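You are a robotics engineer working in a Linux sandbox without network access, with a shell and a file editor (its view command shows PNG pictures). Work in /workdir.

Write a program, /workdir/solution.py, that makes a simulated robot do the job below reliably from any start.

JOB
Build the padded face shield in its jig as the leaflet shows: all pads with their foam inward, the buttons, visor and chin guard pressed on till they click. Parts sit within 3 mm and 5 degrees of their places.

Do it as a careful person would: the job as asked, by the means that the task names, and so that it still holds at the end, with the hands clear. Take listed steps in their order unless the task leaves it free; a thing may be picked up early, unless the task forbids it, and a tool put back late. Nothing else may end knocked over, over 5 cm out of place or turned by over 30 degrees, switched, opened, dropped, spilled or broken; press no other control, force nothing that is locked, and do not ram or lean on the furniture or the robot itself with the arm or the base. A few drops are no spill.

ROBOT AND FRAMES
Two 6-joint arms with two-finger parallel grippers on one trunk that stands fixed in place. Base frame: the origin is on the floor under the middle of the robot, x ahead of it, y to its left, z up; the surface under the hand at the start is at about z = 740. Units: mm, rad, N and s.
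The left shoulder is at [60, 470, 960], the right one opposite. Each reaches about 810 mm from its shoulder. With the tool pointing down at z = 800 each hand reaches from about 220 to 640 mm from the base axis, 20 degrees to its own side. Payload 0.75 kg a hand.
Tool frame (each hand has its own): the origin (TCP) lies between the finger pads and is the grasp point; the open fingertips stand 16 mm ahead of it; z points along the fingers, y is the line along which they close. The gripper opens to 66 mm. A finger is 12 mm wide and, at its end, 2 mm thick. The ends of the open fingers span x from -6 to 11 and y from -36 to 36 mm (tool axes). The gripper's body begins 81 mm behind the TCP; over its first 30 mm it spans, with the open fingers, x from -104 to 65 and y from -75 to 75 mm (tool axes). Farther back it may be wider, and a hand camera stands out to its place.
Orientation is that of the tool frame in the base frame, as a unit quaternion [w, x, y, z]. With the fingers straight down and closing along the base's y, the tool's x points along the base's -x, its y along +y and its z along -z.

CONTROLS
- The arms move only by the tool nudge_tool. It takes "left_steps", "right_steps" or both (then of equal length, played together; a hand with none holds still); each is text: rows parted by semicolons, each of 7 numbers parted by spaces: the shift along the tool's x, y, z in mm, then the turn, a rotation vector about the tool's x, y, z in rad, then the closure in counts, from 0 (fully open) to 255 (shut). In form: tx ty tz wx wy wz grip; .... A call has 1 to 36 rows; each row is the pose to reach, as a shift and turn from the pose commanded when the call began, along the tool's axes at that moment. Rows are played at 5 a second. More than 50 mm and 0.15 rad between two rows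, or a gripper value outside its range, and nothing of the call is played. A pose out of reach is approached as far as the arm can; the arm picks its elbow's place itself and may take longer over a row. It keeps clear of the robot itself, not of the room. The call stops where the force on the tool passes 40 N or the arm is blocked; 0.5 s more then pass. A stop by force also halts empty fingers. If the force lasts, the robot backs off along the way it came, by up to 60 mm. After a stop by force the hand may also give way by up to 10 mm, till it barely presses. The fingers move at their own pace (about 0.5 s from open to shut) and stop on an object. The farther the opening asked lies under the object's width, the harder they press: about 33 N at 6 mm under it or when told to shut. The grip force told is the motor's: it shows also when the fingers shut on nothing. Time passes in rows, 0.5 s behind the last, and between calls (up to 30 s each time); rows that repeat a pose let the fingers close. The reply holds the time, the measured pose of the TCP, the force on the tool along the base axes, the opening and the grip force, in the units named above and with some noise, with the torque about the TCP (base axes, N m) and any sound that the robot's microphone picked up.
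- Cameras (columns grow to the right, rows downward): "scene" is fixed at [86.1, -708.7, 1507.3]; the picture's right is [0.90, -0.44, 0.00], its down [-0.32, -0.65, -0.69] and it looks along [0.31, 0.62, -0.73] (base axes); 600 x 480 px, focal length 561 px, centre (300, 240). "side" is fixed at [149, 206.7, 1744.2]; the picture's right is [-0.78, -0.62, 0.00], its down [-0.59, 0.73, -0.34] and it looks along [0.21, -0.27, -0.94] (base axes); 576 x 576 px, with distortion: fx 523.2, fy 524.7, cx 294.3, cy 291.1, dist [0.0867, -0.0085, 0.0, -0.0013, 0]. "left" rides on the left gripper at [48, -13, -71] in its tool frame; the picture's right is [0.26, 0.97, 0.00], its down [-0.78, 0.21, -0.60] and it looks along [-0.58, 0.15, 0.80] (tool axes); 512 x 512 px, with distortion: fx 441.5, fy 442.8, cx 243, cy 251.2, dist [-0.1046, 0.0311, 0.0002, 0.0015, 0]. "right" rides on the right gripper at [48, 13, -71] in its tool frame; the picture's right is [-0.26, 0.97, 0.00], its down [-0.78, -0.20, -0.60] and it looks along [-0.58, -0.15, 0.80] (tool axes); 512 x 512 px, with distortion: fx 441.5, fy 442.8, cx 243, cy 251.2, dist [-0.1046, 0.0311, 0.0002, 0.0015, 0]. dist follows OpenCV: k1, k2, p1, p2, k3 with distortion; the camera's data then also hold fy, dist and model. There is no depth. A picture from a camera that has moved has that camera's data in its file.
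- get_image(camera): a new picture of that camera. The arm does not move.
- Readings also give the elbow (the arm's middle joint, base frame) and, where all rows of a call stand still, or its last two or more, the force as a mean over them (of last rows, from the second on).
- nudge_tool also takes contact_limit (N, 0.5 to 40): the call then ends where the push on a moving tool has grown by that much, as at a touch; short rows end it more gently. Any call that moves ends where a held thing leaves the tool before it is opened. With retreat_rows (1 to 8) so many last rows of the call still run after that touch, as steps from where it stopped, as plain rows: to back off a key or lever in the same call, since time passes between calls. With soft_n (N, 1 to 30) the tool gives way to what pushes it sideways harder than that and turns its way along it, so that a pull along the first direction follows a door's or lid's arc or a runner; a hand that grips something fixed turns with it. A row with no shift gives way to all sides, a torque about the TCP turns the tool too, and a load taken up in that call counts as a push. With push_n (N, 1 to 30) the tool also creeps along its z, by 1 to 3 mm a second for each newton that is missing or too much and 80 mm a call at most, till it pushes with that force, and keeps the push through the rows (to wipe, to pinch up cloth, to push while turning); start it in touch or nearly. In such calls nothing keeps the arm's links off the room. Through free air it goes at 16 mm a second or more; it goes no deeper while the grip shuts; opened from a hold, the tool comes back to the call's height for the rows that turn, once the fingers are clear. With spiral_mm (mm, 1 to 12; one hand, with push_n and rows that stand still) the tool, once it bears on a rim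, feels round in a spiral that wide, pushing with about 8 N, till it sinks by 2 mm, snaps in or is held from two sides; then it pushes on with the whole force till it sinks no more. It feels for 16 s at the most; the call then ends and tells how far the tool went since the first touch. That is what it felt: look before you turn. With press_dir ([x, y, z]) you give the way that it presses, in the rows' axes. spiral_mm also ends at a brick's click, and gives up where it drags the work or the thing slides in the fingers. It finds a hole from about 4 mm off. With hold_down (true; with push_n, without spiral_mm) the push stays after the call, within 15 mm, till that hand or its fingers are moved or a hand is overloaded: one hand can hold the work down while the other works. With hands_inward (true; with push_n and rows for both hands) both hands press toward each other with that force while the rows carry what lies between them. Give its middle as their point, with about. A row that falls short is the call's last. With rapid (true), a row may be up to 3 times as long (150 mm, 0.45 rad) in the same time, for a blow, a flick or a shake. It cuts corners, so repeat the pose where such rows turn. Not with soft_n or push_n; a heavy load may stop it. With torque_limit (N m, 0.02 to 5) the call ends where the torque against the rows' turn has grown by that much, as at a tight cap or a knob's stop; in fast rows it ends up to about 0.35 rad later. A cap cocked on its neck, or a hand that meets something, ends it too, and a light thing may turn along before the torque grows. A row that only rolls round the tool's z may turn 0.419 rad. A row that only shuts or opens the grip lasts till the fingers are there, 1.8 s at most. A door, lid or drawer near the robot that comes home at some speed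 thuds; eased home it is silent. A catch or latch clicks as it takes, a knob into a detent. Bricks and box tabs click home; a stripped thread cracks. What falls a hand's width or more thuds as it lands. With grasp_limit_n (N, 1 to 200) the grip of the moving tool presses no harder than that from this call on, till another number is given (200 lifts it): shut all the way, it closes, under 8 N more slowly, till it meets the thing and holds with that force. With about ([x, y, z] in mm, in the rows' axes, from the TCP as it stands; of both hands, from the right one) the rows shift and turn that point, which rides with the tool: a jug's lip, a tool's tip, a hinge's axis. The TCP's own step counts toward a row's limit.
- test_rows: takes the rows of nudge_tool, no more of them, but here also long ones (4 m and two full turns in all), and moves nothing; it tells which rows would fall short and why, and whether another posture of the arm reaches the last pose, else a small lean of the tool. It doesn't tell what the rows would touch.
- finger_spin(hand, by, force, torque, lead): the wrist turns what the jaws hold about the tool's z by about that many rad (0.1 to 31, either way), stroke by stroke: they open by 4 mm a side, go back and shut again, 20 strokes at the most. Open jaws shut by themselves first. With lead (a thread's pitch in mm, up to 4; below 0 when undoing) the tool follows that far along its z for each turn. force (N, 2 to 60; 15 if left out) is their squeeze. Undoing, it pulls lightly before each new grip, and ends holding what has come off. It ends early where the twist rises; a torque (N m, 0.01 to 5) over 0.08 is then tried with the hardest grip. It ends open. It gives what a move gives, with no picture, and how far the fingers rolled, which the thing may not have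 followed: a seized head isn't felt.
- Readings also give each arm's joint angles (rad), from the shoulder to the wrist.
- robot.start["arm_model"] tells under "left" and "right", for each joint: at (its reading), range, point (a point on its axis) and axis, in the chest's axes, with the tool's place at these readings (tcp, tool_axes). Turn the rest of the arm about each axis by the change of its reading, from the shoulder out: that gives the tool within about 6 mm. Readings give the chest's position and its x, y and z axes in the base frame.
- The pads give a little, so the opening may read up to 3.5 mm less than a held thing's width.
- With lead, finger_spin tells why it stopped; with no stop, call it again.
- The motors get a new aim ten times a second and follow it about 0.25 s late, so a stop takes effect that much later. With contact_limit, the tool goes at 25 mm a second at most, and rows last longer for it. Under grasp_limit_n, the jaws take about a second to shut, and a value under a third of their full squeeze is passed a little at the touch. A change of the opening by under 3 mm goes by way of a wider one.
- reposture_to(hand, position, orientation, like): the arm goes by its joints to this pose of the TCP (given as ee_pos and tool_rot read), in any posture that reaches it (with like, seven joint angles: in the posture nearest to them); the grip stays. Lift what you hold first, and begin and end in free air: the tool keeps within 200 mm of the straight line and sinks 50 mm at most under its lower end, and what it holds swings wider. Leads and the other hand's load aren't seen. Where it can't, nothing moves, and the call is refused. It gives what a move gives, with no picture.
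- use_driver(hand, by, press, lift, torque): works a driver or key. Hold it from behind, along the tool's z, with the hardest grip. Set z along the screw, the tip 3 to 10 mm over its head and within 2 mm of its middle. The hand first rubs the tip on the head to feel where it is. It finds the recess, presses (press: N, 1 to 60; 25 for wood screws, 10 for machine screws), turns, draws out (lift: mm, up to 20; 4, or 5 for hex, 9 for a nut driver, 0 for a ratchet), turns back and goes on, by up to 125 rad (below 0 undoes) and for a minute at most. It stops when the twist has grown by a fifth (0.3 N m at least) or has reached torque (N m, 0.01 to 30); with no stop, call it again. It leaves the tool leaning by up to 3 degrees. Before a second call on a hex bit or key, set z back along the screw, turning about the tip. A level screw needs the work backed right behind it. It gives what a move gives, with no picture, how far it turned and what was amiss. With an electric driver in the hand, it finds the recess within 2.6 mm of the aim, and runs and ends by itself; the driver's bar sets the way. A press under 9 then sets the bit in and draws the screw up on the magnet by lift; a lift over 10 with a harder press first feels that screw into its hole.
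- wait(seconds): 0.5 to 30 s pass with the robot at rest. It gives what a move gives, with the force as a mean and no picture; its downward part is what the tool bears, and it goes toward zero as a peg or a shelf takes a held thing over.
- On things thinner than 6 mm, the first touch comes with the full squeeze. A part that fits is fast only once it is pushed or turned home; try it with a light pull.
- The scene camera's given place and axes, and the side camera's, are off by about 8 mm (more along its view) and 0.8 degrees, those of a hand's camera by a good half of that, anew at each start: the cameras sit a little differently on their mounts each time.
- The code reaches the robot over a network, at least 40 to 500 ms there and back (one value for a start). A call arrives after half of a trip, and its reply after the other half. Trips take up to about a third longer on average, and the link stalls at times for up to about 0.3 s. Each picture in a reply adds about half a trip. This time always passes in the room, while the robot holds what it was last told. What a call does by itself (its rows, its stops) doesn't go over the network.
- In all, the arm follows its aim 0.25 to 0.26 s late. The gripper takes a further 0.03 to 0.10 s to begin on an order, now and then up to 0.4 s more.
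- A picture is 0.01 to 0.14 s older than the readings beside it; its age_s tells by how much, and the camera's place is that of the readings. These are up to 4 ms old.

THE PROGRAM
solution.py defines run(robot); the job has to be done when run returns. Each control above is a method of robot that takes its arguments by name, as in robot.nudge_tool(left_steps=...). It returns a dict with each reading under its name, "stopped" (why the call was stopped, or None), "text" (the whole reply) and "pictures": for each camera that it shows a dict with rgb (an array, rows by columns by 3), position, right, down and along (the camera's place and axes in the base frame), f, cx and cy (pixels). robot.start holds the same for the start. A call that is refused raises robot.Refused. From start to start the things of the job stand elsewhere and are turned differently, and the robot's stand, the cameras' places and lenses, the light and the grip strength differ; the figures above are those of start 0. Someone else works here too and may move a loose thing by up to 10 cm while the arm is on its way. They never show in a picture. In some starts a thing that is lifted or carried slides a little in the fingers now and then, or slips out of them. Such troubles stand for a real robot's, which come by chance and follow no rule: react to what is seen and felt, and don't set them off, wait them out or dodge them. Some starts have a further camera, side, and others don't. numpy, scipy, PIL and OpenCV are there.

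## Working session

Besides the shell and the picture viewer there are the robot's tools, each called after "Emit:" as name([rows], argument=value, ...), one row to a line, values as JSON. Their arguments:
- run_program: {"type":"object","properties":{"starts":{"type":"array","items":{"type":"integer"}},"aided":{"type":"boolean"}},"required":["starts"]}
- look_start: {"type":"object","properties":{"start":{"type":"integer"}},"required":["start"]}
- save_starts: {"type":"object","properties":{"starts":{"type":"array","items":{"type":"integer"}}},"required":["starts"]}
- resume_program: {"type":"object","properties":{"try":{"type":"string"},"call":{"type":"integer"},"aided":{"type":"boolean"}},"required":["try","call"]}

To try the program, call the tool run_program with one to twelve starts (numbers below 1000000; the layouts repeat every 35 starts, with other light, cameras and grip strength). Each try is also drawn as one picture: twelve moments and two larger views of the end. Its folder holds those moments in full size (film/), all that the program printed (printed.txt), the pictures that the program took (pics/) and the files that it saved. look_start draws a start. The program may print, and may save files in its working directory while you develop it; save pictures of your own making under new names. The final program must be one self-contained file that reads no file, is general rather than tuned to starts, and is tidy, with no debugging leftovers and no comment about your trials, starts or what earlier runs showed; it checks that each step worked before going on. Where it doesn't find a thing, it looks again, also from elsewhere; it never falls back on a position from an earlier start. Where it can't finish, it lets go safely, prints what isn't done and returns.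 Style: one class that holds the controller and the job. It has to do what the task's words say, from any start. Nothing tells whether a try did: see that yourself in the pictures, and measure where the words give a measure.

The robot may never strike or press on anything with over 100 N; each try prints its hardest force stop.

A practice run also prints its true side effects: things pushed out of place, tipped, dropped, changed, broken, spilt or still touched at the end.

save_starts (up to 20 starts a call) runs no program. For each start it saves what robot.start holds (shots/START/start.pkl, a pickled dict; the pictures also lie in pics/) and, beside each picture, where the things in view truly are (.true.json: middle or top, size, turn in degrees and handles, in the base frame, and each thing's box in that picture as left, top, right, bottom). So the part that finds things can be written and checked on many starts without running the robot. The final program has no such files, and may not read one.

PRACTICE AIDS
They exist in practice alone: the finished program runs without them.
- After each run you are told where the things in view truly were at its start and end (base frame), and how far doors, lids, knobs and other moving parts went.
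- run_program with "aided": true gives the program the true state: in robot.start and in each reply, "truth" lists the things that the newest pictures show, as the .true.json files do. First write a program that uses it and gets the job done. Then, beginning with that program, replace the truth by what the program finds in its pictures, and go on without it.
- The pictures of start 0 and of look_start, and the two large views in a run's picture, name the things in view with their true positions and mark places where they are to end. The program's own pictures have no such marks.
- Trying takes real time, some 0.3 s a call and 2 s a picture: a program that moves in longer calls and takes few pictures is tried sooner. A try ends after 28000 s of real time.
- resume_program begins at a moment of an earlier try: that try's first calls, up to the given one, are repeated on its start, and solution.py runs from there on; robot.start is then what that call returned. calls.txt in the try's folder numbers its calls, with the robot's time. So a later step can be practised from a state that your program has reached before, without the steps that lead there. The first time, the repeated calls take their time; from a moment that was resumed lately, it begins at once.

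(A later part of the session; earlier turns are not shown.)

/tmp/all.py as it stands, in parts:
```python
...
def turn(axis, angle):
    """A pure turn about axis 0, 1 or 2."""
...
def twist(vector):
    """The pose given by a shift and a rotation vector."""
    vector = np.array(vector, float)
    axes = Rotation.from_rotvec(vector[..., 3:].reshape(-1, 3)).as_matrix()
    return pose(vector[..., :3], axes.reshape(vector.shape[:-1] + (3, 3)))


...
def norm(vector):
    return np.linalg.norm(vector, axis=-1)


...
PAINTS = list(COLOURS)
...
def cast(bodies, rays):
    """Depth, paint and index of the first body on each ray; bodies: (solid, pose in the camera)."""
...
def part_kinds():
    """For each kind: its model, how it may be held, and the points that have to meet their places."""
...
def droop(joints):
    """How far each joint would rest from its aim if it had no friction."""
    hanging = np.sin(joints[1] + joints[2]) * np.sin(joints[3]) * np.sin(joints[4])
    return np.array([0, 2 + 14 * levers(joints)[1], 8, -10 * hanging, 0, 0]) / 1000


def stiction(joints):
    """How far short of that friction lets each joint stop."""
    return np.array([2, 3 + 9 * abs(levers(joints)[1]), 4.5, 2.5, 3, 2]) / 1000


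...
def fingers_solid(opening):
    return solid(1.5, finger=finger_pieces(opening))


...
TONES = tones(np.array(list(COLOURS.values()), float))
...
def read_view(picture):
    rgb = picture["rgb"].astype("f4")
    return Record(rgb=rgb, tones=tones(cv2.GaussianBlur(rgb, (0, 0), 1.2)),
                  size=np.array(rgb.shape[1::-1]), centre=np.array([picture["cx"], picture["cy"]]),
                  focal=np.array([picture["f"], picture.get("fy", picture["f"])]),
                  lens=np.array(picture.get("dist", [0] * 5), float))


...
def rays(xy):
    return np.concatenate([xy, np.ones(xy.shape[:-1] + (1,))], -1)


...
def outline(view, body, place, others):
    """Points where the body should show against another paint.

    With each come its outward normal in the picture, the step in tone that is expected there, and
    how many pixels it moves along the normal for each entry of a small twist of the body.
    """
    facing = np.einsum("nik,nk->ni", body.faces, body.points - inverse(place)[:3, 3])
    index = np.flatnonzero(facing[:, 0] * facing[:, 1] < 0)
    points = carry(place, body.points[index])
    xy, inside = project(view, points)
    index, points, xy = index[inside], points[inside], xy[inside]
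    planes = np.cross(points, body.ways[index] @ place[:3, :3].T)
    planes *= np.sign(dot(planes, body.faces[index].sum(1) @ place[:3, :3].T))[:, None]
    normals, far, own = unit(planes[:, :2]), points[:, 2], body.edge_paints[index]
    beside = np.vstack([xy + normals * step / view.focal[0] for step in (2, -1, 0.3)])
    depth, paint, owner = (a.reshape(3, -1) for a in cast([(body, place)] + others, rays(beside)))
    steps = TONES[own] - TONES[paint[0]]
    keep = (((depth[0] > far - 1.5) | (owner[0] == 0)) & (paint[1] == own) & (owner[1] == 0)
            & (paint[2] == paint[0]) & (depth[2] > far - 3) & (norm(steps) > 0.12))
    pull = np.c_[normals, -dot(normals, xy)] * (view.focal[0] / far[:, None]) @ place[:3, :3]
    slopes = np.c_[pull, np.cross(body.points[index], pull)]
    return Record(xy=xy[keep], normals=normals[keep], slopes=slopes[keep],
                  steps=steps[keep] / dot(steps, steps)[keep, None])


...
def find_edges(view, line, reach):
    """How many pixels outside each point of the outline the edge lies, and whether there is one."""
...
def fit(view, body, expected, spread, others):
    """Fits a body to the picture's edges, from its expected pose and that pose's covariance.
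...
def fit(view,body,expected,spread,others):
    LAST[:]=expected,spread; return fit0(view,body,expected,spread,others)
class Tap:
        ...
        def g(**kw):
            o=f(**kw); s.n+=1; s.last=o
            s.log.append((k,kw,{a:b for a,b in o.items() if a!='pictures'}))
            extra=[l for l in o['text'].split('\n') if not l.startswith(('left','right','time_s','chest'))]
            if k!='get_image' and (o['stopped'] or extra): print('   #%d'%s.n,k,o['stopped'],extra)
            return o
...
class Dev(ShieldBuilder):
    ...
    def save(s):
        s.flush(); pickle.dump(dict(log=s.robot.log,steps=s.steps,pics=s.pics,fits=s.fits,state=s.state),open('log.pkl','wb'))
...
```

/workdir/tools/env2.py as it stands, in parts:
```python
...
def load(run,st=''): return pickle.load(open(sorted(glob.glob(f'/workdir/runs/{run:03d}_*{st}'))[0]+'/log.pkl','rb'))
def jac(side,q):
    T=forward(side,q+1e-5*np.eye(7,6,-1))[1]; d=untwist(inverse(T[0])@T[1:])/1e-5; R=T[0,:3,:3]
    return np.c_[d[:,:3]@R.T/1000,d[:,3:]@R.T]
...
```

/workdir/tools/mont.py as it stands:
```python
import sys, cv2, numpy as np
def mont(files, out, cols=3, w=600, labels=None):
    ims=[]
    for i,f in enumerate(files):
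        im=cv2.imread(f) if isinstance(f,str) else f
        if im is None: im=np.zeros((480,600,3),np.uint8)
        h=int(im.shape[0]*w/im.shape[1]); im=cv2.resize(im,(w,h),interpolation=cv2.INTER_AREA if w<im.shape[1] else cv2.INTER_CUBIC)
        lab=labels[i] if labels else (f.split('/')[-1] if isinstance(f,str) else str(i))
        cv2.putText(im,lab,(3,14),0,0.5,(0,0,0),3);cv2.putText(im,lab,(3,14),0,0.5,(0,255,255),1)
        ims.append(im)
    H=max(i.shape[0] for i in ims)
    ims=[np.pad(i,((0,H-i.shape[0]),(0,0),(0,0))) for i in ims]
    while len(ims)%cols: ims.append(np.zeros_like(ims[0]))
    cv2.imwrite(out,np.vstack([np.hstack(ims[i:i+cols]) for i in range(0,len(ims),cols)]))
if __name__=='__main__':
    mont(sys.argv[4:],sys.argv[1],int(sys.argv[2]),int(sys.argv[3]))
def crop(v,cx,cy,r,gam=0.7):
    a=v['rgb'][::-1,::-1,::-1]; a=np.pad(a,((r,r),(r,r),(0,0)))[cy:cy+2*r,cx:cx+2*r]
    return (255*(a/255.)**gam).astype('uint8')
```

View /workdir/v/a.png

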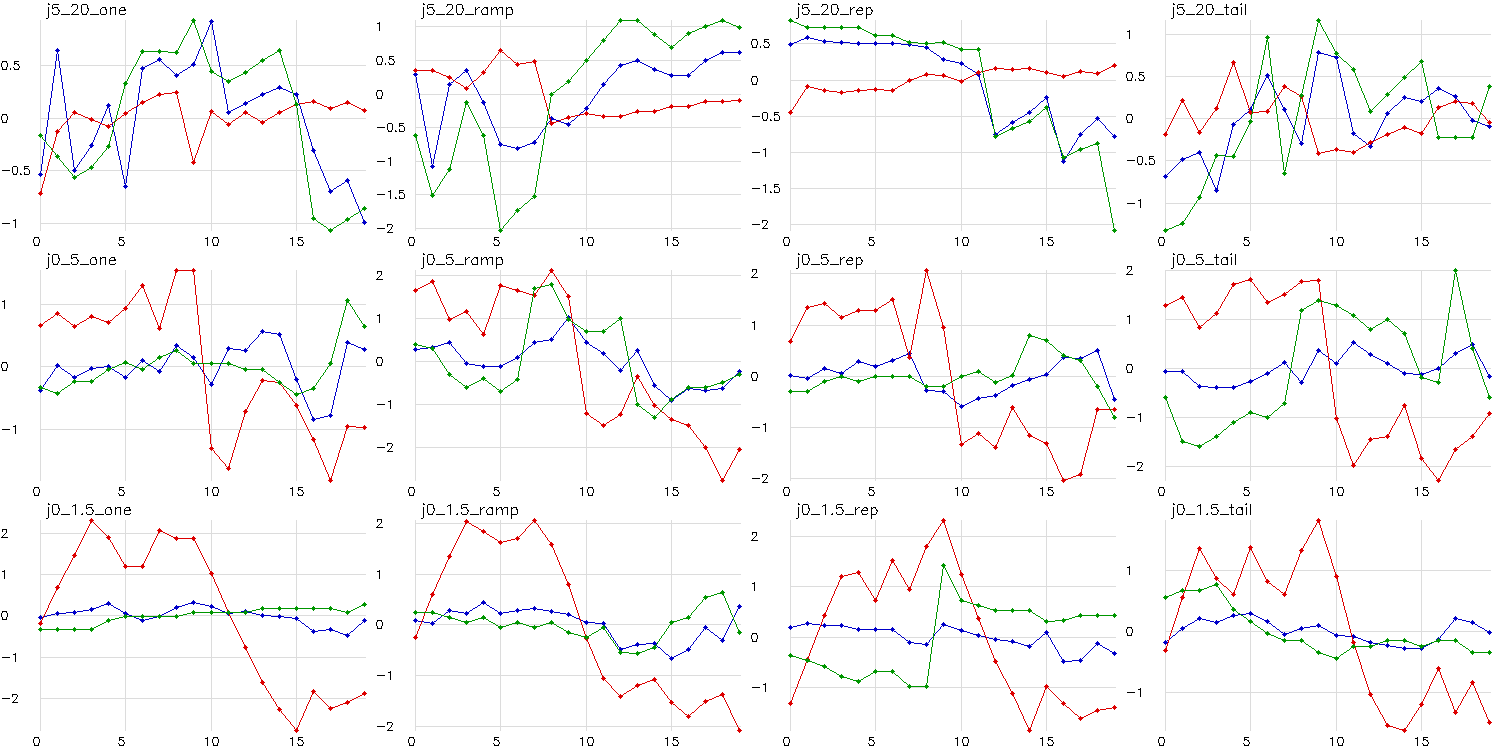

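```bash
cd /workdir; cat >> tools/env2.py <<'E'
import json
from PIL import Image
KINDS=part_kinds()
def body_of(n): return KINDS[n].solid if isinstance(n,str) else fingers_solid(n[1])
def rundir(run,st=''): return sorted(glob.glob(f'/workdir/runs/{run:03d}_*{st}'))[0]
@functools.lru_cache(maxsize=400)
def view_at(d,n,hand):
    p=json.load(open(f'{d}/pics/{n+1:03d}_{hand}.json')); p['rgb']=np.array(Image.open(f'{d}/pics/{n+1:03d}_{hand}.png').convert('RGB')); return read_view(p)
def fits(run,st=''):
    L=load(run,st); d=rundir(run,st)
    for f in L['fits']:
        if f['pic']==0: continue
        p=L['pics'][f['pic']-1]; yield f,view_at(d,p['n'],p['hand']),body_of(f['name']),[(body_of(n),P) for n,P in f['others']]
E
cat runs/016_start2/pics/006_right.json; cat > /tmp/f.py <<'E'
exec(open('/workdir/tools/env2.py').read())
rows=[]
for f,v,body,others in fits(16):
    if f['twist'] is None or f['pic']>116 or 53<f['pic']<62: continue
    r=fit(v,body,f['expected'],f['spread']+np.diag(np.repeat((.4,.004),3)**2),others)
    if not r or r.count<30: continue
    P=f['expected']@twist(r.twist); line=outline(v,body,P,others)
    if len(line.xy)<12: continue
    off,seen=find_edges(v,line,2)
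    pts=np.vstack([line.xy+line.normals*s/v.focal[0] for s in (2,-1.5,-3.5)])
    dep,paint,own=(a.reshape(3,-1) for a in cast([(body,P)]+others,rays(pts)))
    with np.errstate(invalid='ignore'): tan=abs(dep[2]-dep[1])/dep[1]*v.focal[0]/2
    for i in range(len(off)): rows.append((paint[1,i],paint[0,i],tan[i],off[i],seen[i],dep[1,i]))
rows=np.array(rows,float); np.save('/tmp/rows.npy',rows)
for a,b in sorted({(int(r[0]),int(r[1])) for r in rows}):
    m=(rows[:,0]==a)&(rows[:,1]==b)
    if m.sum()<100: continue
    s='%-7s on %-7s step %.2f n %5d '%(PAINTS[a],PAINTS[b],norm(TONES[a]-TONES[b]),m.sum())
    for lo,hi in ((0,1.2),(1.2,2),(2,3),(3,6),(6,1e9)):
        k=m&(rows[:,2]>=lo)&(rows[:,2]<hi); g=k&(rows[:,4]>0)
        s+='| %4d %.2f %5.2f %.2f '%(k.sum(),(g&(abs(rows[:,3])<1.2)).sum()/max(k.sum(),1),np.median(rows[g,3]) if g.any() else 0,np.std(rows[g,3]) if g.any() else 0)
    print(s)
E
time python3 /tmp/f.py
```

```text
{"position": [268.3, -50.5, 987.4], "right": [-0.3392, 0.9407, -0.0027], "down": [0.7561, 0.2743, 0.5942], "along": [0.5598, 0.1995, -0.8043], "f": 441.5, "cx": 243.0, "cy": 251.2, "fy": 442.8, "dist": [-0.1046, 0.0311, 0.0002, 0.0015, 0], "model": "radial", "age_s": 0.025}Traceback (most recent call last):
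  File "/tmp/f.py", line 3, in <module>
    for f,v,body,others in fits(16):
                           ~~~~^^^^
  File "<string>", line 41, in fits
  File "<string>", line 36, in view_at
FileNotFoundError: [Errno 2] No such file or directory: '/workdir/runs/016_start2/pics/010_right.json'

real	0m2.431s
user	0m2.528s
sys	0m0.241s
```

```bash
cd /workdir; ls runs/016_start2/pics | grep png | head -20 | tr '\n' ' '; ls runs/016_start2/pics | grep -c png; head -12 runs/016_start2/calls.txt | cut -c1-100; python3 -c "
import pickle; L=pickle.load(open('runs/016_start2/log.pkl','rb')); print([p['n'] for p in L['pics']][:16])"
```

```text
000_left.png 000_right.png 000_scene.png 000_side.png 006_right.png 008_right.png 011_right.png 015_left.png 018_left.png 020_left.png 024_left.png 032_left.png 035_left.png 039_left.png 045_left.png 052_left.png 059_left.png 062_left.png 066_left.png 068_left.png 140
1 1.3 s reposture_to
2 2.3 s reposture_to
3 5.0 s nudge_tool
4 7.1 s nudge_tool
5 7.3 s get_image
6 10.0 s nudge_tool
7 10.2 s get_image
8 12.6 s nudge_tool
9 12.9 s get_image
10 16.4 s nudge_tool
11 19.7 s nudge_tool
12 19.9 s get_image
[5, 7, 9, 12, 14, 16, 19, 26, 29, 32, 37, 43, 49, 52, 55, 57]
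```

```bash
cd /workdir; python3 - <<'E'
s=open('tools/env2.py').read()
s=s.replace('''def view_at(d,n,hand):
    p=json.load(open(f'{d}/pics/{n+1:03d}_{hand}.json')); p['rgb']=np.array(Image.open(f'{d}/pics/{n+1:03d}_{hand}.png').convert('RGB')); return read_view(p)''','''def view_at(d,k):
    f=sorted((f for f in glob.glob(d+'/pics/*.png') if '/000_' not in f),key=lambda f:int(f.split('/')[-1].split('_')[0]))[k-1]
    p=json.load(open(f[:-3]+'json')); p['rgb']=np.array(Image.open(f).convert('RGB')); return read_view(p)''')
s=s.replace("view_at(d,p['n'],p['hand'])","view_at(d,f['pic'])")
open('tools/env2.py','w').write(s)
E
time python3 /tmp/f.py
```

```text
plate   on wood    step 0.40 n  3817 | 2517 0.93  0.02 0.25 | 1086 0.91 -0.08 0.24 |   94 0.97 -0.06 0.27 |    0 0.00  0.00 0.00 |  120 0.67 -0.60 0.82 
blue    on wood    step 1.31 n  1062 |  725 0.89  0.06 0.65 |   99 0.82  0.05 0.65 |   45 0.93 -0.15 0.54 |   77 0.56  0.01 0.43 |  116 0.34 -0.85 1.33 
blue    on plate   step 0.97 n  3981 | 2389 0.82 -0.21 0.74 |  331 0.74 -0.15 0.79 |  351 0.69 -0.25 0.77 |  318 0.18 -0.50 0.94 |  592 0.28 -1.32 0.72 
green   on wood    step 1.46 n  1378 |  927 0.90 -0.25 0.54 |  123 0.81 -0.27 0.71 |  158 0.91 -0.03 0.44 |   48 0.25  0.32 1.05 |  122 0.52 -1.17 0.83 
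green   on plate   step 1.44 n  3043 | 1678 0.95  0.02 0.51 |  358 0.97 -0.06 0.29 |  364 0.90 -0.09 0.57 |  419 0.56 -0.01 0.51 |  224 0.50 -0.68 0.90 
green   on blue    step 1.68 n   418 |   62 0.87  0.18 0.52 |  109 0.97 -0.14 0.41 |  144 0.89  0.10 0.43 |   91 0.68  0.21 0.41 |   12 0.50  0.44 0.54 
green   on red     step 2.79 n   464 |  242 0.90  0.03 0.54 |    7 1.00 -0.34 0.14 |   20 0.55  0.26 0.53 |  120 0.68  0.44 0.61 |   75 0.55  0.52 1.04 
red     on wood    step 1.39 n   797 |  463 0.98 -0.14 0.27 |  151 0.99 -0.21 0.24 |   73 0.95 -0.18 0.48 |   97 0.49 -0.25 0.86 |   13 0.85  0.51 0.70 
red     on plate   step 1.59 n  3038 | 1520 0.95  0.02 0.37 |  615 0.87  0.03 0.53 |  465 0.86  0.01 0.52 |  388 0.53 -0.14 0.85 |   50 0.20 -2.41 1.66 
red     on green   step 2.79 n   401 |   92 1.00  0.07 0.24 |  130 1.00  0.08 0.29 |  145 0.97 -0.03 0.29 |   34 0.97 -0.19 0.28 |    0 0.00  0.00 0.00 
yellow  on wood    step 1.31 n  1047 |  380 0.78  0.02 0.71 |  263 0.74 -0.08 0.71 |  151 0.79  0.04 0.42 |  141 0.87  0.14 0.51 |  112 0.63  0.25 0.74 
yellow  on plate   step 1.65 n   744 |  159 0.97  0.14 0.33 |  192 0.99  0.15 0.33 |  124 0.98  0.22 0.28 |  205 0.97  0.09 0.34 |   64 0.86  0.20 0.61 
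yellow  on white   step 1.64 n   141 |   38 0.16  1.91 1.18 |   96 0.88 -0.01 0.62 |    0 0.00  0.00 0.00 |    6 0.67 -0.53 0.46 |    1 1.00 -0.98 0.00 
yellow  on finger  step 1.44 n   221 |    0 0.00  0.00 0.00 |  188 0.00  2.85 0.36 |   33 0.00  0.00 0.00 |    0 0.00  0.00 0.00 |    0 0.00  0.00 0.00 
orange  on wood    step 0.88 n   711 |  588 0.97 -0.06 0.44 |  112 0.61 -0.95 0.63 |    9 1.00 -0.00 0.21 |    0 0.00  0.00 0.00 |    2 1.00  0.43 0.40 
black   on wood    step 0.63 n  1722 |  530 0.93 -0.21 0.32 |  423 0.96 -0.10 0.42 |  271 0.83 -0.23 0.30 |  270 0.89 -0.12 0.35 |  228 0.83 -0.33 0.36 
black   on plate   step 0.51 n  1614 |  456 0.73 -0.03 0.85 |  442 0.80 -0.14 0.77 |  329 0.56 -0.02 0.59 |  211 0.63 -0.10 0.99 |  176 0.84 -0.09 0.45 
black   on blue    step 0.83 n   526 |   68 0.43  0.28 0.80 |  108 0.80 -0.06 0.54 |  224 0.60  0.07 0.67 |  120 0.86 -0.02 0.34 |    6 0.83  0.06 0.17 
black   on white   step 0.48 n   558 |   37 0.95  0.21 0.51 |  234 0.84  0.15 0.76 |  183 0.60  0.49 0.84 |  104 0.05  1.64 0.24 |    0 0.00  0.00 0.00 
black   on finger  step 0.42 n   167 |   49 0.08  0.91 0.72 |   96 0.06  0.43 0.76 |   16 0.19  0.51 0.18 |    6 0.17  0.49 0.00 |    0 0.00  0.00 0.00 
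white   on wood    step 0.37 n  1672 |  990 0.55  0.40 0.68 |  296 0.39  0.10 0.85 |   65 0.46  0.19 0.44 |  189 0.31  0.01 0.83 |  128 0.32 -0.13 1.11 
white   on blue    step 0.98 n   533 |  309 0.49  0.42 0.93 |  111 0.66 -0.01 0.87 |   27 0.89  0.74 0.40 |   69 0.70  0.36 1.23 |   17 0.35  0.32 0.93 
white   on green   step 1.45 n   113 |  109 0.31  0.76 0.86 |    0 0.00  0.00 0.00 |    0 0.00  0.00 0.00 |    0 0.00  0.00 0.00 |    4 0.50  0.39 0.32 
white   on yellow  step 1.64 n   693 |  537 0.87  0.34 0.55 |   26 0.81  0.86 0.41 |   90 0.97  0.59 0.50 |   32 0.59  0.90 0.55 |    8 1.00  0.48 0.28 
white   on black   step 0.48 n   467 |  393 0.00  1.04 0.00 |    3 0.00  0.00 0.00 |    8 0.00  0.00 0.00 |   60 0.00  0.00 0.00 |    3 0.00  0.00 0.00 
white   on finger  step 0.65 n   333 |  271 0.00  2.50 0.79 |   56 0.00  0.00 0.00 |    4 0.00  0.00 0.00 |    0 0.00  0.00 0.00 |    2 0.00  0.00 0.00 
glass   on wood    step 0.27 n   398 |  153 0.81  0.21 0.46 |   20 1.00  0.12 0.18 |   23 0.96  0.23 0.26 |  195 0.71  0.13 0.38 |    3 1.00 -0.28 0.17 
real	0m37.021s
user	0m45.624s
sys	0m1.851s
```

```bash
cd /workdir; cat > /tmp/f.py <<'E'
exec(open('/workdir/tools/env2.py').read())
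from scipy.optimize import minimize
seqs=[]
for st in (2,5):
  R=pickle.load(open(f'runs/019_start{st}/R.pkl','rb'))
  for hand,side in (('left',-1),('right',1)):
    S=[r for r in R if r['arm']==hand]
    for s in (S[:50],S[50:]):
        q=np.array([r['q'] for r in s]); aim=np.array([r['aim'] for r in s]); J=jac(side,q[0,0])[:,:3].T
        J=turn(2,-side*0.83)[:3,:3]@J
        seqs.append((q[:,0]*1e3,q[:,1]*1e3,(aim+np.array([droop(x) for x in q[:,0]]))*1e3,J,stiction(q[0,0])*1e3,np.array([r['change'] for r in s])*1e3))
def g(u,band,soft): return u-band*u/(abs(u)**soft+band**soft)**(1/soft)
def errs(p,K):
    E=[]
    for q0,q1,a,J,st,ch in seqs:
        b=np.zeros(6); band=st*abs(p[:6]); e=[]
        for i in range(len(q0)):
            u=a[i]+b-q0[i]; r=q1[i]-q0[i]-g(u,band,p[6]); e.append(J@r); b=b+K*r
        E.append(e[2:])
    return np.vstack(E)
print('now',np.vstack([(q1-q0-ch)@J.T for q0,q1,a,J,st,ch in seqs]).std(0))
for K in (0,0.1,0.2,0.3,0.5,0.8):
    f=lambda p:(np.mean(errs(p,K)**2,0)*[1,1,.15]).sum()
    s=minimize(f,[1,1,1,1,1,1,3.],method='Powell',options=dict(maxfev=250)); print(K,s.x,np.sqrt(np.mean(errs(s.x,K)**2,0)))
E
time python3 /tmp/f.py
```

```text
now [0.99 0.77 2.99]
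0 [1.4  1.09 1.56 0.78 1.12 1.   3.23] [0.76 0.57 1.5 ]
0.1 [1.36 1.09 1.52 0.85 1.06 1.   3.2 ] [0.76 0.57 1.52]
0.2 [1.35 1.1  1.51 0.85 1.08 1.   3.16] [0.78 0.58 1.56]
0.3 [1.34 1.11 1.49 0.84 1.08 1.   3.13] [0.8  0.59 1.6 ]
0.5 [1.32 1.11 1.46 0.84 1.03 1.   3.11] [0.84 0.63 1.7 ]
0.8 [1.3  1.12 1.38 0.81 1.01 1.   3.05] [0.89 0.68 1.87]
real	0m4.625s
user	0m4.661s
sys	0m0.104s
```

```bash
cd /workdir; ls; ls src tools; wc -l src/* tools/*; cat tools/mk.sh
```

```text
old
pics
runs
shots
solution.py
src
start0
tools
v
src:
a_head.py
b_solids.py
c_parts.py
d_arm.py
e_vision.py
g_class.py
h_plan.py
i_hand.py

tools:
base.py
dev.py
e1.py
e2.py
e3.py
e4.py
env.py
env2.py
f1.py
f2.py
f3.py
geo.py
mk.sh
mont.py
ov.py
pm.py
vis0.py
x1.py
x2.py
x3.py
x4.py
x5.py
x6.py
x7.py
x8.py
   98 src/a_head.py
  118 src/b_solids.py
  128 src/c_parts.py
  117 src/d_arm.py
  140 src/e_vision.py
  287 src/g_class.py
   63 src/h_plan.py
   90 src/i_hand.py
   70 tools/base.py
   66 tools/dev.py
   13 tools/e1.py
   32 tools/e2.py
   21 tools/e3.py
   19 tools/e4.py
    6 tools/env.py
   42 tools/env2.py
   18 tools/f1.py
   20 tools/f2.py
   20 tools/f3.py
   31 tools/geo.py
    5 tools/mk.sh
   19 tools/mont.py
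   13 tools/ov.py
  119 tools/pm.py
   56 tools/vis0.py
   21 tools/x1.py
   15 tools/x2.py
   14 tools/x3.py
   37 tools/x4.py
   21 tools/x5.py
   21 tools/x6.py
   14 tools/x7.py
   14 tools/x8.py
 1768 total
#!/bin/bash
# usage: mk.sh [dev files...]  -> solution.py
cd /workdir; cat src/[a-y]*.py > solution.py
if [ $# -eq 0 ]; then cat src/z_run.py >> solution.py; else for f in "$@"; do cat tools/$f.py >> solution.py; done; fi
python3 -c "import ast;ast.parse(open('solution.py').read())"
```

```bash
cd /workdir; cat src/a_head.py src/b_solids.py src/c_parts.py
```

```text
"""Builds the padded face shield in its jig with two arms and their hand cameras.

The arms are soft and their readings are off, so everything is measured in pictures: models of the
parts are fitted to the edges that the hand cameras see, and one Kalman filter holds the errors of
the arms and cameras together with the poses of the parts.  Lengths are in mm, angles in rad.
"""

import functools
import itertools
from types import SimpleNamespace as Record

import cv2
import numpy as np
from scipy.spatial import ConvexHull, cKDTree
from scipy.spatial.transform import Rotation

TABLE = 740.0


# ---------------------------------------------------------------- poses (4 x 4, single or stacked)

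def pose(position=(0, 0, 0), axes=np.eye(3)):
    stack = np.broadcast_shapes(np.shape(position)[:-1], np.shape(axes)[:-2])
    matrix = np.zeros(stack + (4, 4))
    matrix[..., :3, :3], matrix[..., :3, 3], matrix[..., 3, 3] = axes, position, 1
    return matrix


def shift(x, y, z):
    return pose(np.stack(np.broadcast_arrays(x, y, z), -1))


def turn(axis, angle):
    """A pure turn about axis 0, 1 or 2."""
    i, j = (axis + 1) % 3, (axis + 2) % 3
    matrix = np.tile(np.eye(4), np.shape(angle) + (1, 1))
    matrix[..., i, i] = matrix[..., j, j] = np.cos(angle)
    matrix[..., j, i], matrix[..., i, j] = np.sin(angle), -np.sin(angle)
    return matrix


def flat(x, y, z=0.0, yaw=0.0):
    return shift(x, y, z) @ turn(2, yaw)


def inverse(matrix):
    axes = np.swapaxes(matrix[..., :3, :3], -1, -2)
    return pose(-(axes @ matrix[..., :3, 3:])[..., 0], axes)


def twist(vector):
    """The pose given by a shift and a rotation vector."""
    vector = np.array(vector, float)
    axes = Rotation.from_rotvec(vector[..., 3:].reshape(-1, 3)).as_matrix()
    return pose(vector[..., :3], axes.reshape(vector.shape[:-1] + (3, 3)))


def untwist(matrix):
    turns = Rotation.from_matrix(matrix[..., :3, :3].reshape(-1, 3, 3)).as_rotvec()
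    return np.concatenate([matrix[..., :3, 3], turns.reshape(matrix.shape[:-2] + (3,))], -1)


def adjoint(matrix):
    """Takes a small twist about this pose to the frame that the pose is given in."""
    axes = matrix[:3, :3]
    return np.block([[axes, np.cross(matrix[:3, 3], axes.T).T], [np.zeros((3, 3)), axes]])


def carry(matrix, points):
    """Rows of points, moved by a pose."""
    axes = np.swapaxes(matrix[..., :3, :3], -1, -2)
    return np.asarray(points, float) @ axes + matrix[..., None, :3, 3]


def heading(matrix):
    return np.arctan2(matrix[..., 1, 0], matrix[..., 0, 0])


def tilt(matrix):
    return np.arccos(np.clip(matrix[..., 2, 2], -1, 1))


def norm(vector):
    return np.linalg.norm(vector, axis=-1)


def unit(vector):
    return vector / (norm(vector)[..., None] + 1e-12)


def dot(a, b):
    return np.einsum("...i,...i", a, b)


def grid(*axes):
    return np.stack(np.meshgrid(*axes, indexing="ij"), -1)


# ---------------------------------------------------------------- solids made of convex pieces

COLOURS = {"wood": (190, 150, 95), "plate": (205, 203, 185), "blue": (25, 50, 105),
           "green": (25, 105, 35), "red": (140, 22, 18), "yellow": (170, 140, 15),
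           "orange": (190, 85, 20), "black": (28, 28, 28), "white": (190, 182, 165),
           "finger": (22, 17, 8), "glass": (135, 125, 100), "rim": (150, 170, 170)}
PAINTS = list(COLOURS)


def block(low, high, bevel=0.0):
    """Corner points of a box with bevelled edges."""
    middle, half = np.add(low, high) / 2, np.subtract(high, low) / 2
    signs = np.array(list(itertools.product((-1, 1), repeat=3)))
    insets = bevel * (1 - np.eye(3)) if bevel else np.zeros((1, 3))
    return np.vstack([middle + signs * (half - inset) for inset in insets])


def bar(start, end, width, bottom, top, bevel=0.55):
    """A box that stands on the line between two points of the plane."""
    along = np.subtract(end, start)
    place = flat(*start, 0, np.arctan2(along[1], along[0]))
    return carry(place, block((0, -width / 2, bottom), (norm(along), width / 2, top), bevel))


def lathe(middle, profile, sides=20):
    """A round piece from (radius, height) pairs."""
    angles = np.arange(sides) * 2 * np.pi / sides
    return np.array([(middle[0] + r * np.cos(a), middle[1] + r * np.sin(a), z)
                     for r, z in profile for a in angles])


def arc(radii, heights, half_angle, count, centre=0.0):
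    """A wall of straight pieces along an arc that bulges toward +x."""
    angles = np.linspace(-half_angle, half_angle, count + 1)
    return [np.array([(centre + r * np.cos(a), r * np.sin(a), z)
                      for r, z, a in itertools.product(radii, heights, ends)])
            for ends in zip(angles, angles[1:])]


def mirrored(pieces):
    return list(pieces) + [piece * (1, -1, 1) for piece in pieces]


def thinned(points, spacing):
    return points[np.unique(np.round(points / spacing), axis=0, return_index=True)[1]]


def convex(points):
    """Corners and planes of the points' hull."""
    hull = ConvexHull(points)
    return Record(corners=points[hull.vertices], planes=np.unique(hull.equations.round(5), axis=0))


def hull_edges(points, spacing):
    """Rows of: a point on an edge of the hull, the edge's way, the normals of its two faces."""
    hull, rows = ConvexHull(points), []
    normals = hull.equations[:, :3]
    for i, k in itertools.product(range(len(normals)), range(3)):
        j = hull.neighbors[i, k]
        if j > i and normals[i] @ normals[j] < 0.9999:
            a, b = points[np.delete(hull.simplices[i], k)]
            count, way = max(1, round(norm(b - a) / spacing)), unit(b - a)
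            rows += [(a + (b - a) * (n + 0.5) / count, way, normals[i], normals[j])
                     for n in range(count)]
    return np.array(rows)


def solid(spacing, lowest_edge=-np.inf, **painted):
    """A model from lists of convex pieces, each under the name of its paint."""
    pieces = [piece for group in painted.values() for piece in group]
    paints = np.array([PAINTS.index(paint) for paint, group in painted.items() for _ in group])
    planes = [convex(piece).planes for piece in pieces]
    middles = np.array([(piece.min(0) + piece.max(0)) / 2 for piece in pieces])
    edges = [hull_edges(piece, spacing) for piece in pieces]
    edge_paints, edges = np.repeat(paints, [len(rows) for rows in edges]), np.vstack(edges)
    used = edges[:, 0, 2] > lowest_edge
    return Record(pieces=pieces, paints=paints, middles=middles, hull=convex(np.vstack(pieces)),
                  radii=np.array([norm(p - middle).max() for p, middle in zip(pieces, middles)]),
                  planes=np.array([np.resize(p, (max(map(len, planes)), 4)) for p in planes], "f4"),
                  points=edges[used, 0], ways=edges[used, 1], faces=edges[used, 2:],
                  edge_paints=edge_paints[used], cloud=thinned(edges[:, 0], 1.3 * spacing))


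def cast(bodies, rays):
    """Depth, paint and index of the first body on each ray; bodies: (solid, pose in the camera)."""
    depth = np.full(len(rays), np.inf)
    paint, owner = np.zeros(len(rays), int), np.full(len(rays), -1)
    for index, (body, place) in enumerate(bodies):
        origin, local = inverse(place)[:3, 3], rays @ place[:3, :3]
        to_middles = body.middles - origin
        ahead = unit(local) @ to_middles.T
        ray, piece = np.nonzero((dot(to_middles, to_middles) - ahead ** 2 < body.radii ** 2)
                                & (ahead > -body.radii))
        slope = np.einsum("nfk,nk->nf", body.planes[piece, :, :3], local[ray].astype("f4"))
        outside = (body.planes[:, :, :3] @ origin + body.planes[:, :, 3]).astype("f4")[piece]
        crossing = -outside / np.where(slope == 0, 1e-9, slope)
        enter = np.where(slope < 0, crossing, 0).max(1, initial=0)
        leave = np.where(slope >= 0, crossing, np.inf).min(1, initial=np.inf)
        hits = np.flatnonzero((enter < leave) & (enter < depth[ray]))
        hits = hits[np.argsort(-enter[hits])]
        depth[ray[hits]] = enter[hits]
        paint[ray[hits]] = body.paints[piece[hits]]
        owner[ray[hits]] = index
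    return depth, paint, owner


def distance_to(shape, places, cloud, cap=30.0):
    """How near the cloud of points comes to a convex shape, at each of its places."""
    corners = carry(places, shape.corners)
    low, high = corners.min(1) - cap, corners.max(1) + cap
    cloud = cloud[((cloud > low.min(0)) & (cloud < high.max(0))).all(1)]
    i, j = np.nonzero(((cloud > low[:, None]) & (cloud < high[:, None])).all(2))
    local = np.einsum("nk,nkj->nj", cloud[j] - places[i, :3, 3], places[i, :3, :3])
    least = np.full(len(places), cap)
    np.minimum.at(least, i, (local @ shape.planes[:, :3].T + shape.planes[:, 3]).max(1))
    return least


# ---------------------------------------------------------------- the jig and the parts

PLATE = 8.0                       # thickness of the jig's plate
RADIUS = 96.4                     # of the frame's channel and the chin guard
PIN, BEND, BROW = np.array([(-68.0, 72.0), (33.9, 72.0), (76.0, 30.0)])
DIAGONAL = (BEND + BROW) / 2
STRAP_BACK = -37.9


def jig_solid():
    def guide(x, y, yaw):
        profile = ((0, 0), (0, 3.2), (2.8, 7.4), (8.7, 7.4), (8.7, 0))
        points = [(a, b, z) for a, z in profile for b in (-6.9, 6.9)]
        return carry(flat(x, y, PLATE, yaw), points)

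    support = block((-115.4, 21.15, PLATE), (-99.7, 28.85, PLATE + 7.8), 1.3)
    return solid(2.0, lowest_edge=3.0, plate=[block((-122.5, -110, 0), (122.5, 110, PLATE), 1.5)],
                 red=[guide(103.7, 0, 0)]
                 + mirrored([guide(-37.5, 74.5, np.pi / 2), guide(-77.9, 72, np.pi), support]))


def nubs(middle, way, top):
    """The two stops on a band between which a pad sits."""
    return [bar(middle + side * 7.9 * unit(way), middle + side * 11.8 * unit(way), 3.3, top - 1,
                top + 2.8) for side in (-1, 1)]


def frame_solid():
    def strut(start, angle):
        return bar(start, (4 + 94.4 * np.cos(angle), 94.4 * np.sin(angle)), 3.6, 0, 8.1)

    half = [bar((-54.4, 72), BEND, 3.3, 0, 16), bar(PIN, (-52.4, 72), 3.3, 0, 7.8),
            bar(BEND, BROW, 3.3, 0, 16), *nubs(DIAGONAL, BROW - BEND, 16),
            *nubs(np.array([4.0, 72.0]), BEND - PIN, 16), strut(BEND, 1.177), strut(BROW, 0.394),
            lathe(PIN, ((6.5, 0), (7.3, 0.8), (7.3, 7), (6.5, 7.8))),
            lathe(PIN, ((2.8, 3), (2.8, 25.6), (1.6, 26.8)), 12),
            carry(flat(4, 0, 0, 1.221), block((RADIUS - 3.6, 1.35, 0), (RADIUS + 3.7, 4.2, 11.2)))]
    channel = [piece for radii, top in (((-3.6, -2.6), 17.3), ((2.4, 3.5), 13.4), ((-3, 3), 3))
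               for piece in arc(np.add(radii, RADIUS), (0, top), 1.221, 10, 4)]
    brow = [bar(BROW * (1, -1), BROW, 3.3, 0, 16), *nubs(BROW * (1, 0), BROW * (0, 1), 16)]
    return solid(2.0, blue=mirrored(half) + brow + channel)


def strap_solid():
    ring, bend = np.array([0.0, 72.0]), np.array([STRAP_BACK, 33.0])
    half = [bar(ring + 5 * unit(bend - ring), bend, 3.2, 0, 11.8), lathe(ring, ((7.3, 0), (7.3, 12)))]
    back = [bar(bend * (1, -1), bend, 3.2, 0, 11.8), *nubs(bend * (1, 0), ring, 11.8)]
    return solid(1.5, green=mirrored(half) + back)


def pad_solid(half_length, paint):
    """The clip's middle is the origin; the foam is on the +y side."""
    clip = [block((-6.8, -3.9, 15.5), (6.8, 3.9, 17.6), 0.45),
            *mirrored([block((-6.8, 1.9, 4), (6.8, 3.9, 16))])]
    foam = [block((-half_length, 3.9, 0), (half_length, 14, 17), 2.05)]
    return solid(1.0, white=clip, **{paint: foam})


def button_solid():
    return solid(1.0, red=[lathe((0, 0), ((8.5, 0), (8.5, 12), (7.7, 12.8)), 40)])


def visor_solid():
    def wall(bottom, top):
        return arc((95.4, 96.6), (bottom, top), 1.222, 30, -RADIUS)

    return solid(3.0, glass=wall(-0.6, 159.2), rim=wall(159.2, 160.8))


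def guard_solid():
    return solid(1.5, orange=arc((RADIUS - 3.86, RADIUS + 3.86), (0, 14.9), 0.733, 6, -RADIUS))


def grips(spots, height, lowest, spins=(0,)):
    """Ways to hold a part. Spots: x, y, the yaw of the fingers' plane, the width, the opening, a cost.

    The fingers lean about their closing line, pass through the spot at this height and end just
    above the lowest level. A round part may be held at any of the spins about its axis.
    """
    rows = np.array([(*spot, flip, lean) for spot in spots for flip in (0, np.pi)
                     for lean in np.radians(np.arange(-49, 50, 7))])
    x, y, yaw, width, opening, cost, flip, lean = rows.T
    beyond = (height - lowest - 5 * np.abs(np.sin(lean))) / np.cos(lean)
    tools = flat(x, y, height, yaw + flip) @ turn(1, np.pi + lean) @ shift(-3, 0, beyond - 16)
    return Record(tools=turn(2, np.array(spins))[:, None] @ tools, width=width, opening=opening,
                  cost=cost + (lean / 0.6) ** 2)


def on_arc(angles, radius, width, opening):
    return [(radius * np.cos(a) - RADIUS, radius * np.sin(a), a + np.pi / 2, width, opening,
             3 * a * a)
            for a in angles]


def both_sides(spots):
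    return spots + [(x, -y, -yaw, *rest) for x, y, yaw, *rest in spots]


def pad_kind(half_length, paint, count):
    spots = [(0, 5, 0, 18, 30, 0), (0, 9.5, np.pi / 2, 2 * half_length, 2 * half_length + 12, 2)]
    return Record(solid=pad_solid(half_length, paint), paint=paint, count=count,
                  grips=grips(spots, 11, 4), keys=[(-7, 0, 3), (7, 0, 3)])


def part_kinds():
    """For each kind: its model, how it may be held, and the points that have to meet their places."""
    frame_spots = both_sides([(x, 72, 0, 3.3, 18, 1) for x in (-16, 4, 20)]
                             + [(*DIAGONAL, -np.pi / 4, 3.3, 14, 0)]) + [(76, 0, np.pi / 2, 3.3, 14, 0)]
    strap_spots = both_sides([(-20, 51.4, 0.8, 3.2, 18, 1), (STRAP_BACK, 0, np.pi / 2, 3.2, 18, 0)])[:3]
    return {
        "jig": Record(solid=jig_solid(), paint="plate", count=1),
        "frame": Record(solid=frame_solid(), paint="blue", count=1, grips=grips(frame_spots, 10, 3),
                        keys=[(104, 0, 0), (-68, 72, 0), (-68, -72, 0)]),
        "strap": Record(solid=strap_solid(), paint="green", count=1, grips=grips(strap_spots, 8, 2),
                        keys=[(0, 72, 0), (0, -72, 0), (STRAP_BACK, 0, 0)]),
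        "button": Record(solid=button_solid(), paint="red", count=2,
                         grips=grips([(0, 0, 0, 17, 30, 0)], 8, 2.5, np.arange(6) * np.pi / 6),
                         keys=[(0, 0, 0)]),
        "wide pad": pad_kind(18, "black", 4),
        "temple pad": pad_kind(12, "yellow", 2),
        "visor": Record(solid=visor_solid(), paint="glass", count=1,
                        grips=grips(on_arc(np.linspace(-0.9, 0.9, 7), 96, 1.5, 22), 148, 138),
                        keys=[(0, 0, 0), (-63, 90, 0), (-63, -90, 0)]),
        "chin guard": Record(solid=guard_solid(), paint="orange", count=1,
                             grips=grips(on_arc(np.linspace(-0.61, 0.61, 6), 95.7, 7.7, 22), 9, 2.5),
                             keys=[(0, 0, 0), (-25, 64, 0), (-25, -64, 0)])}
```

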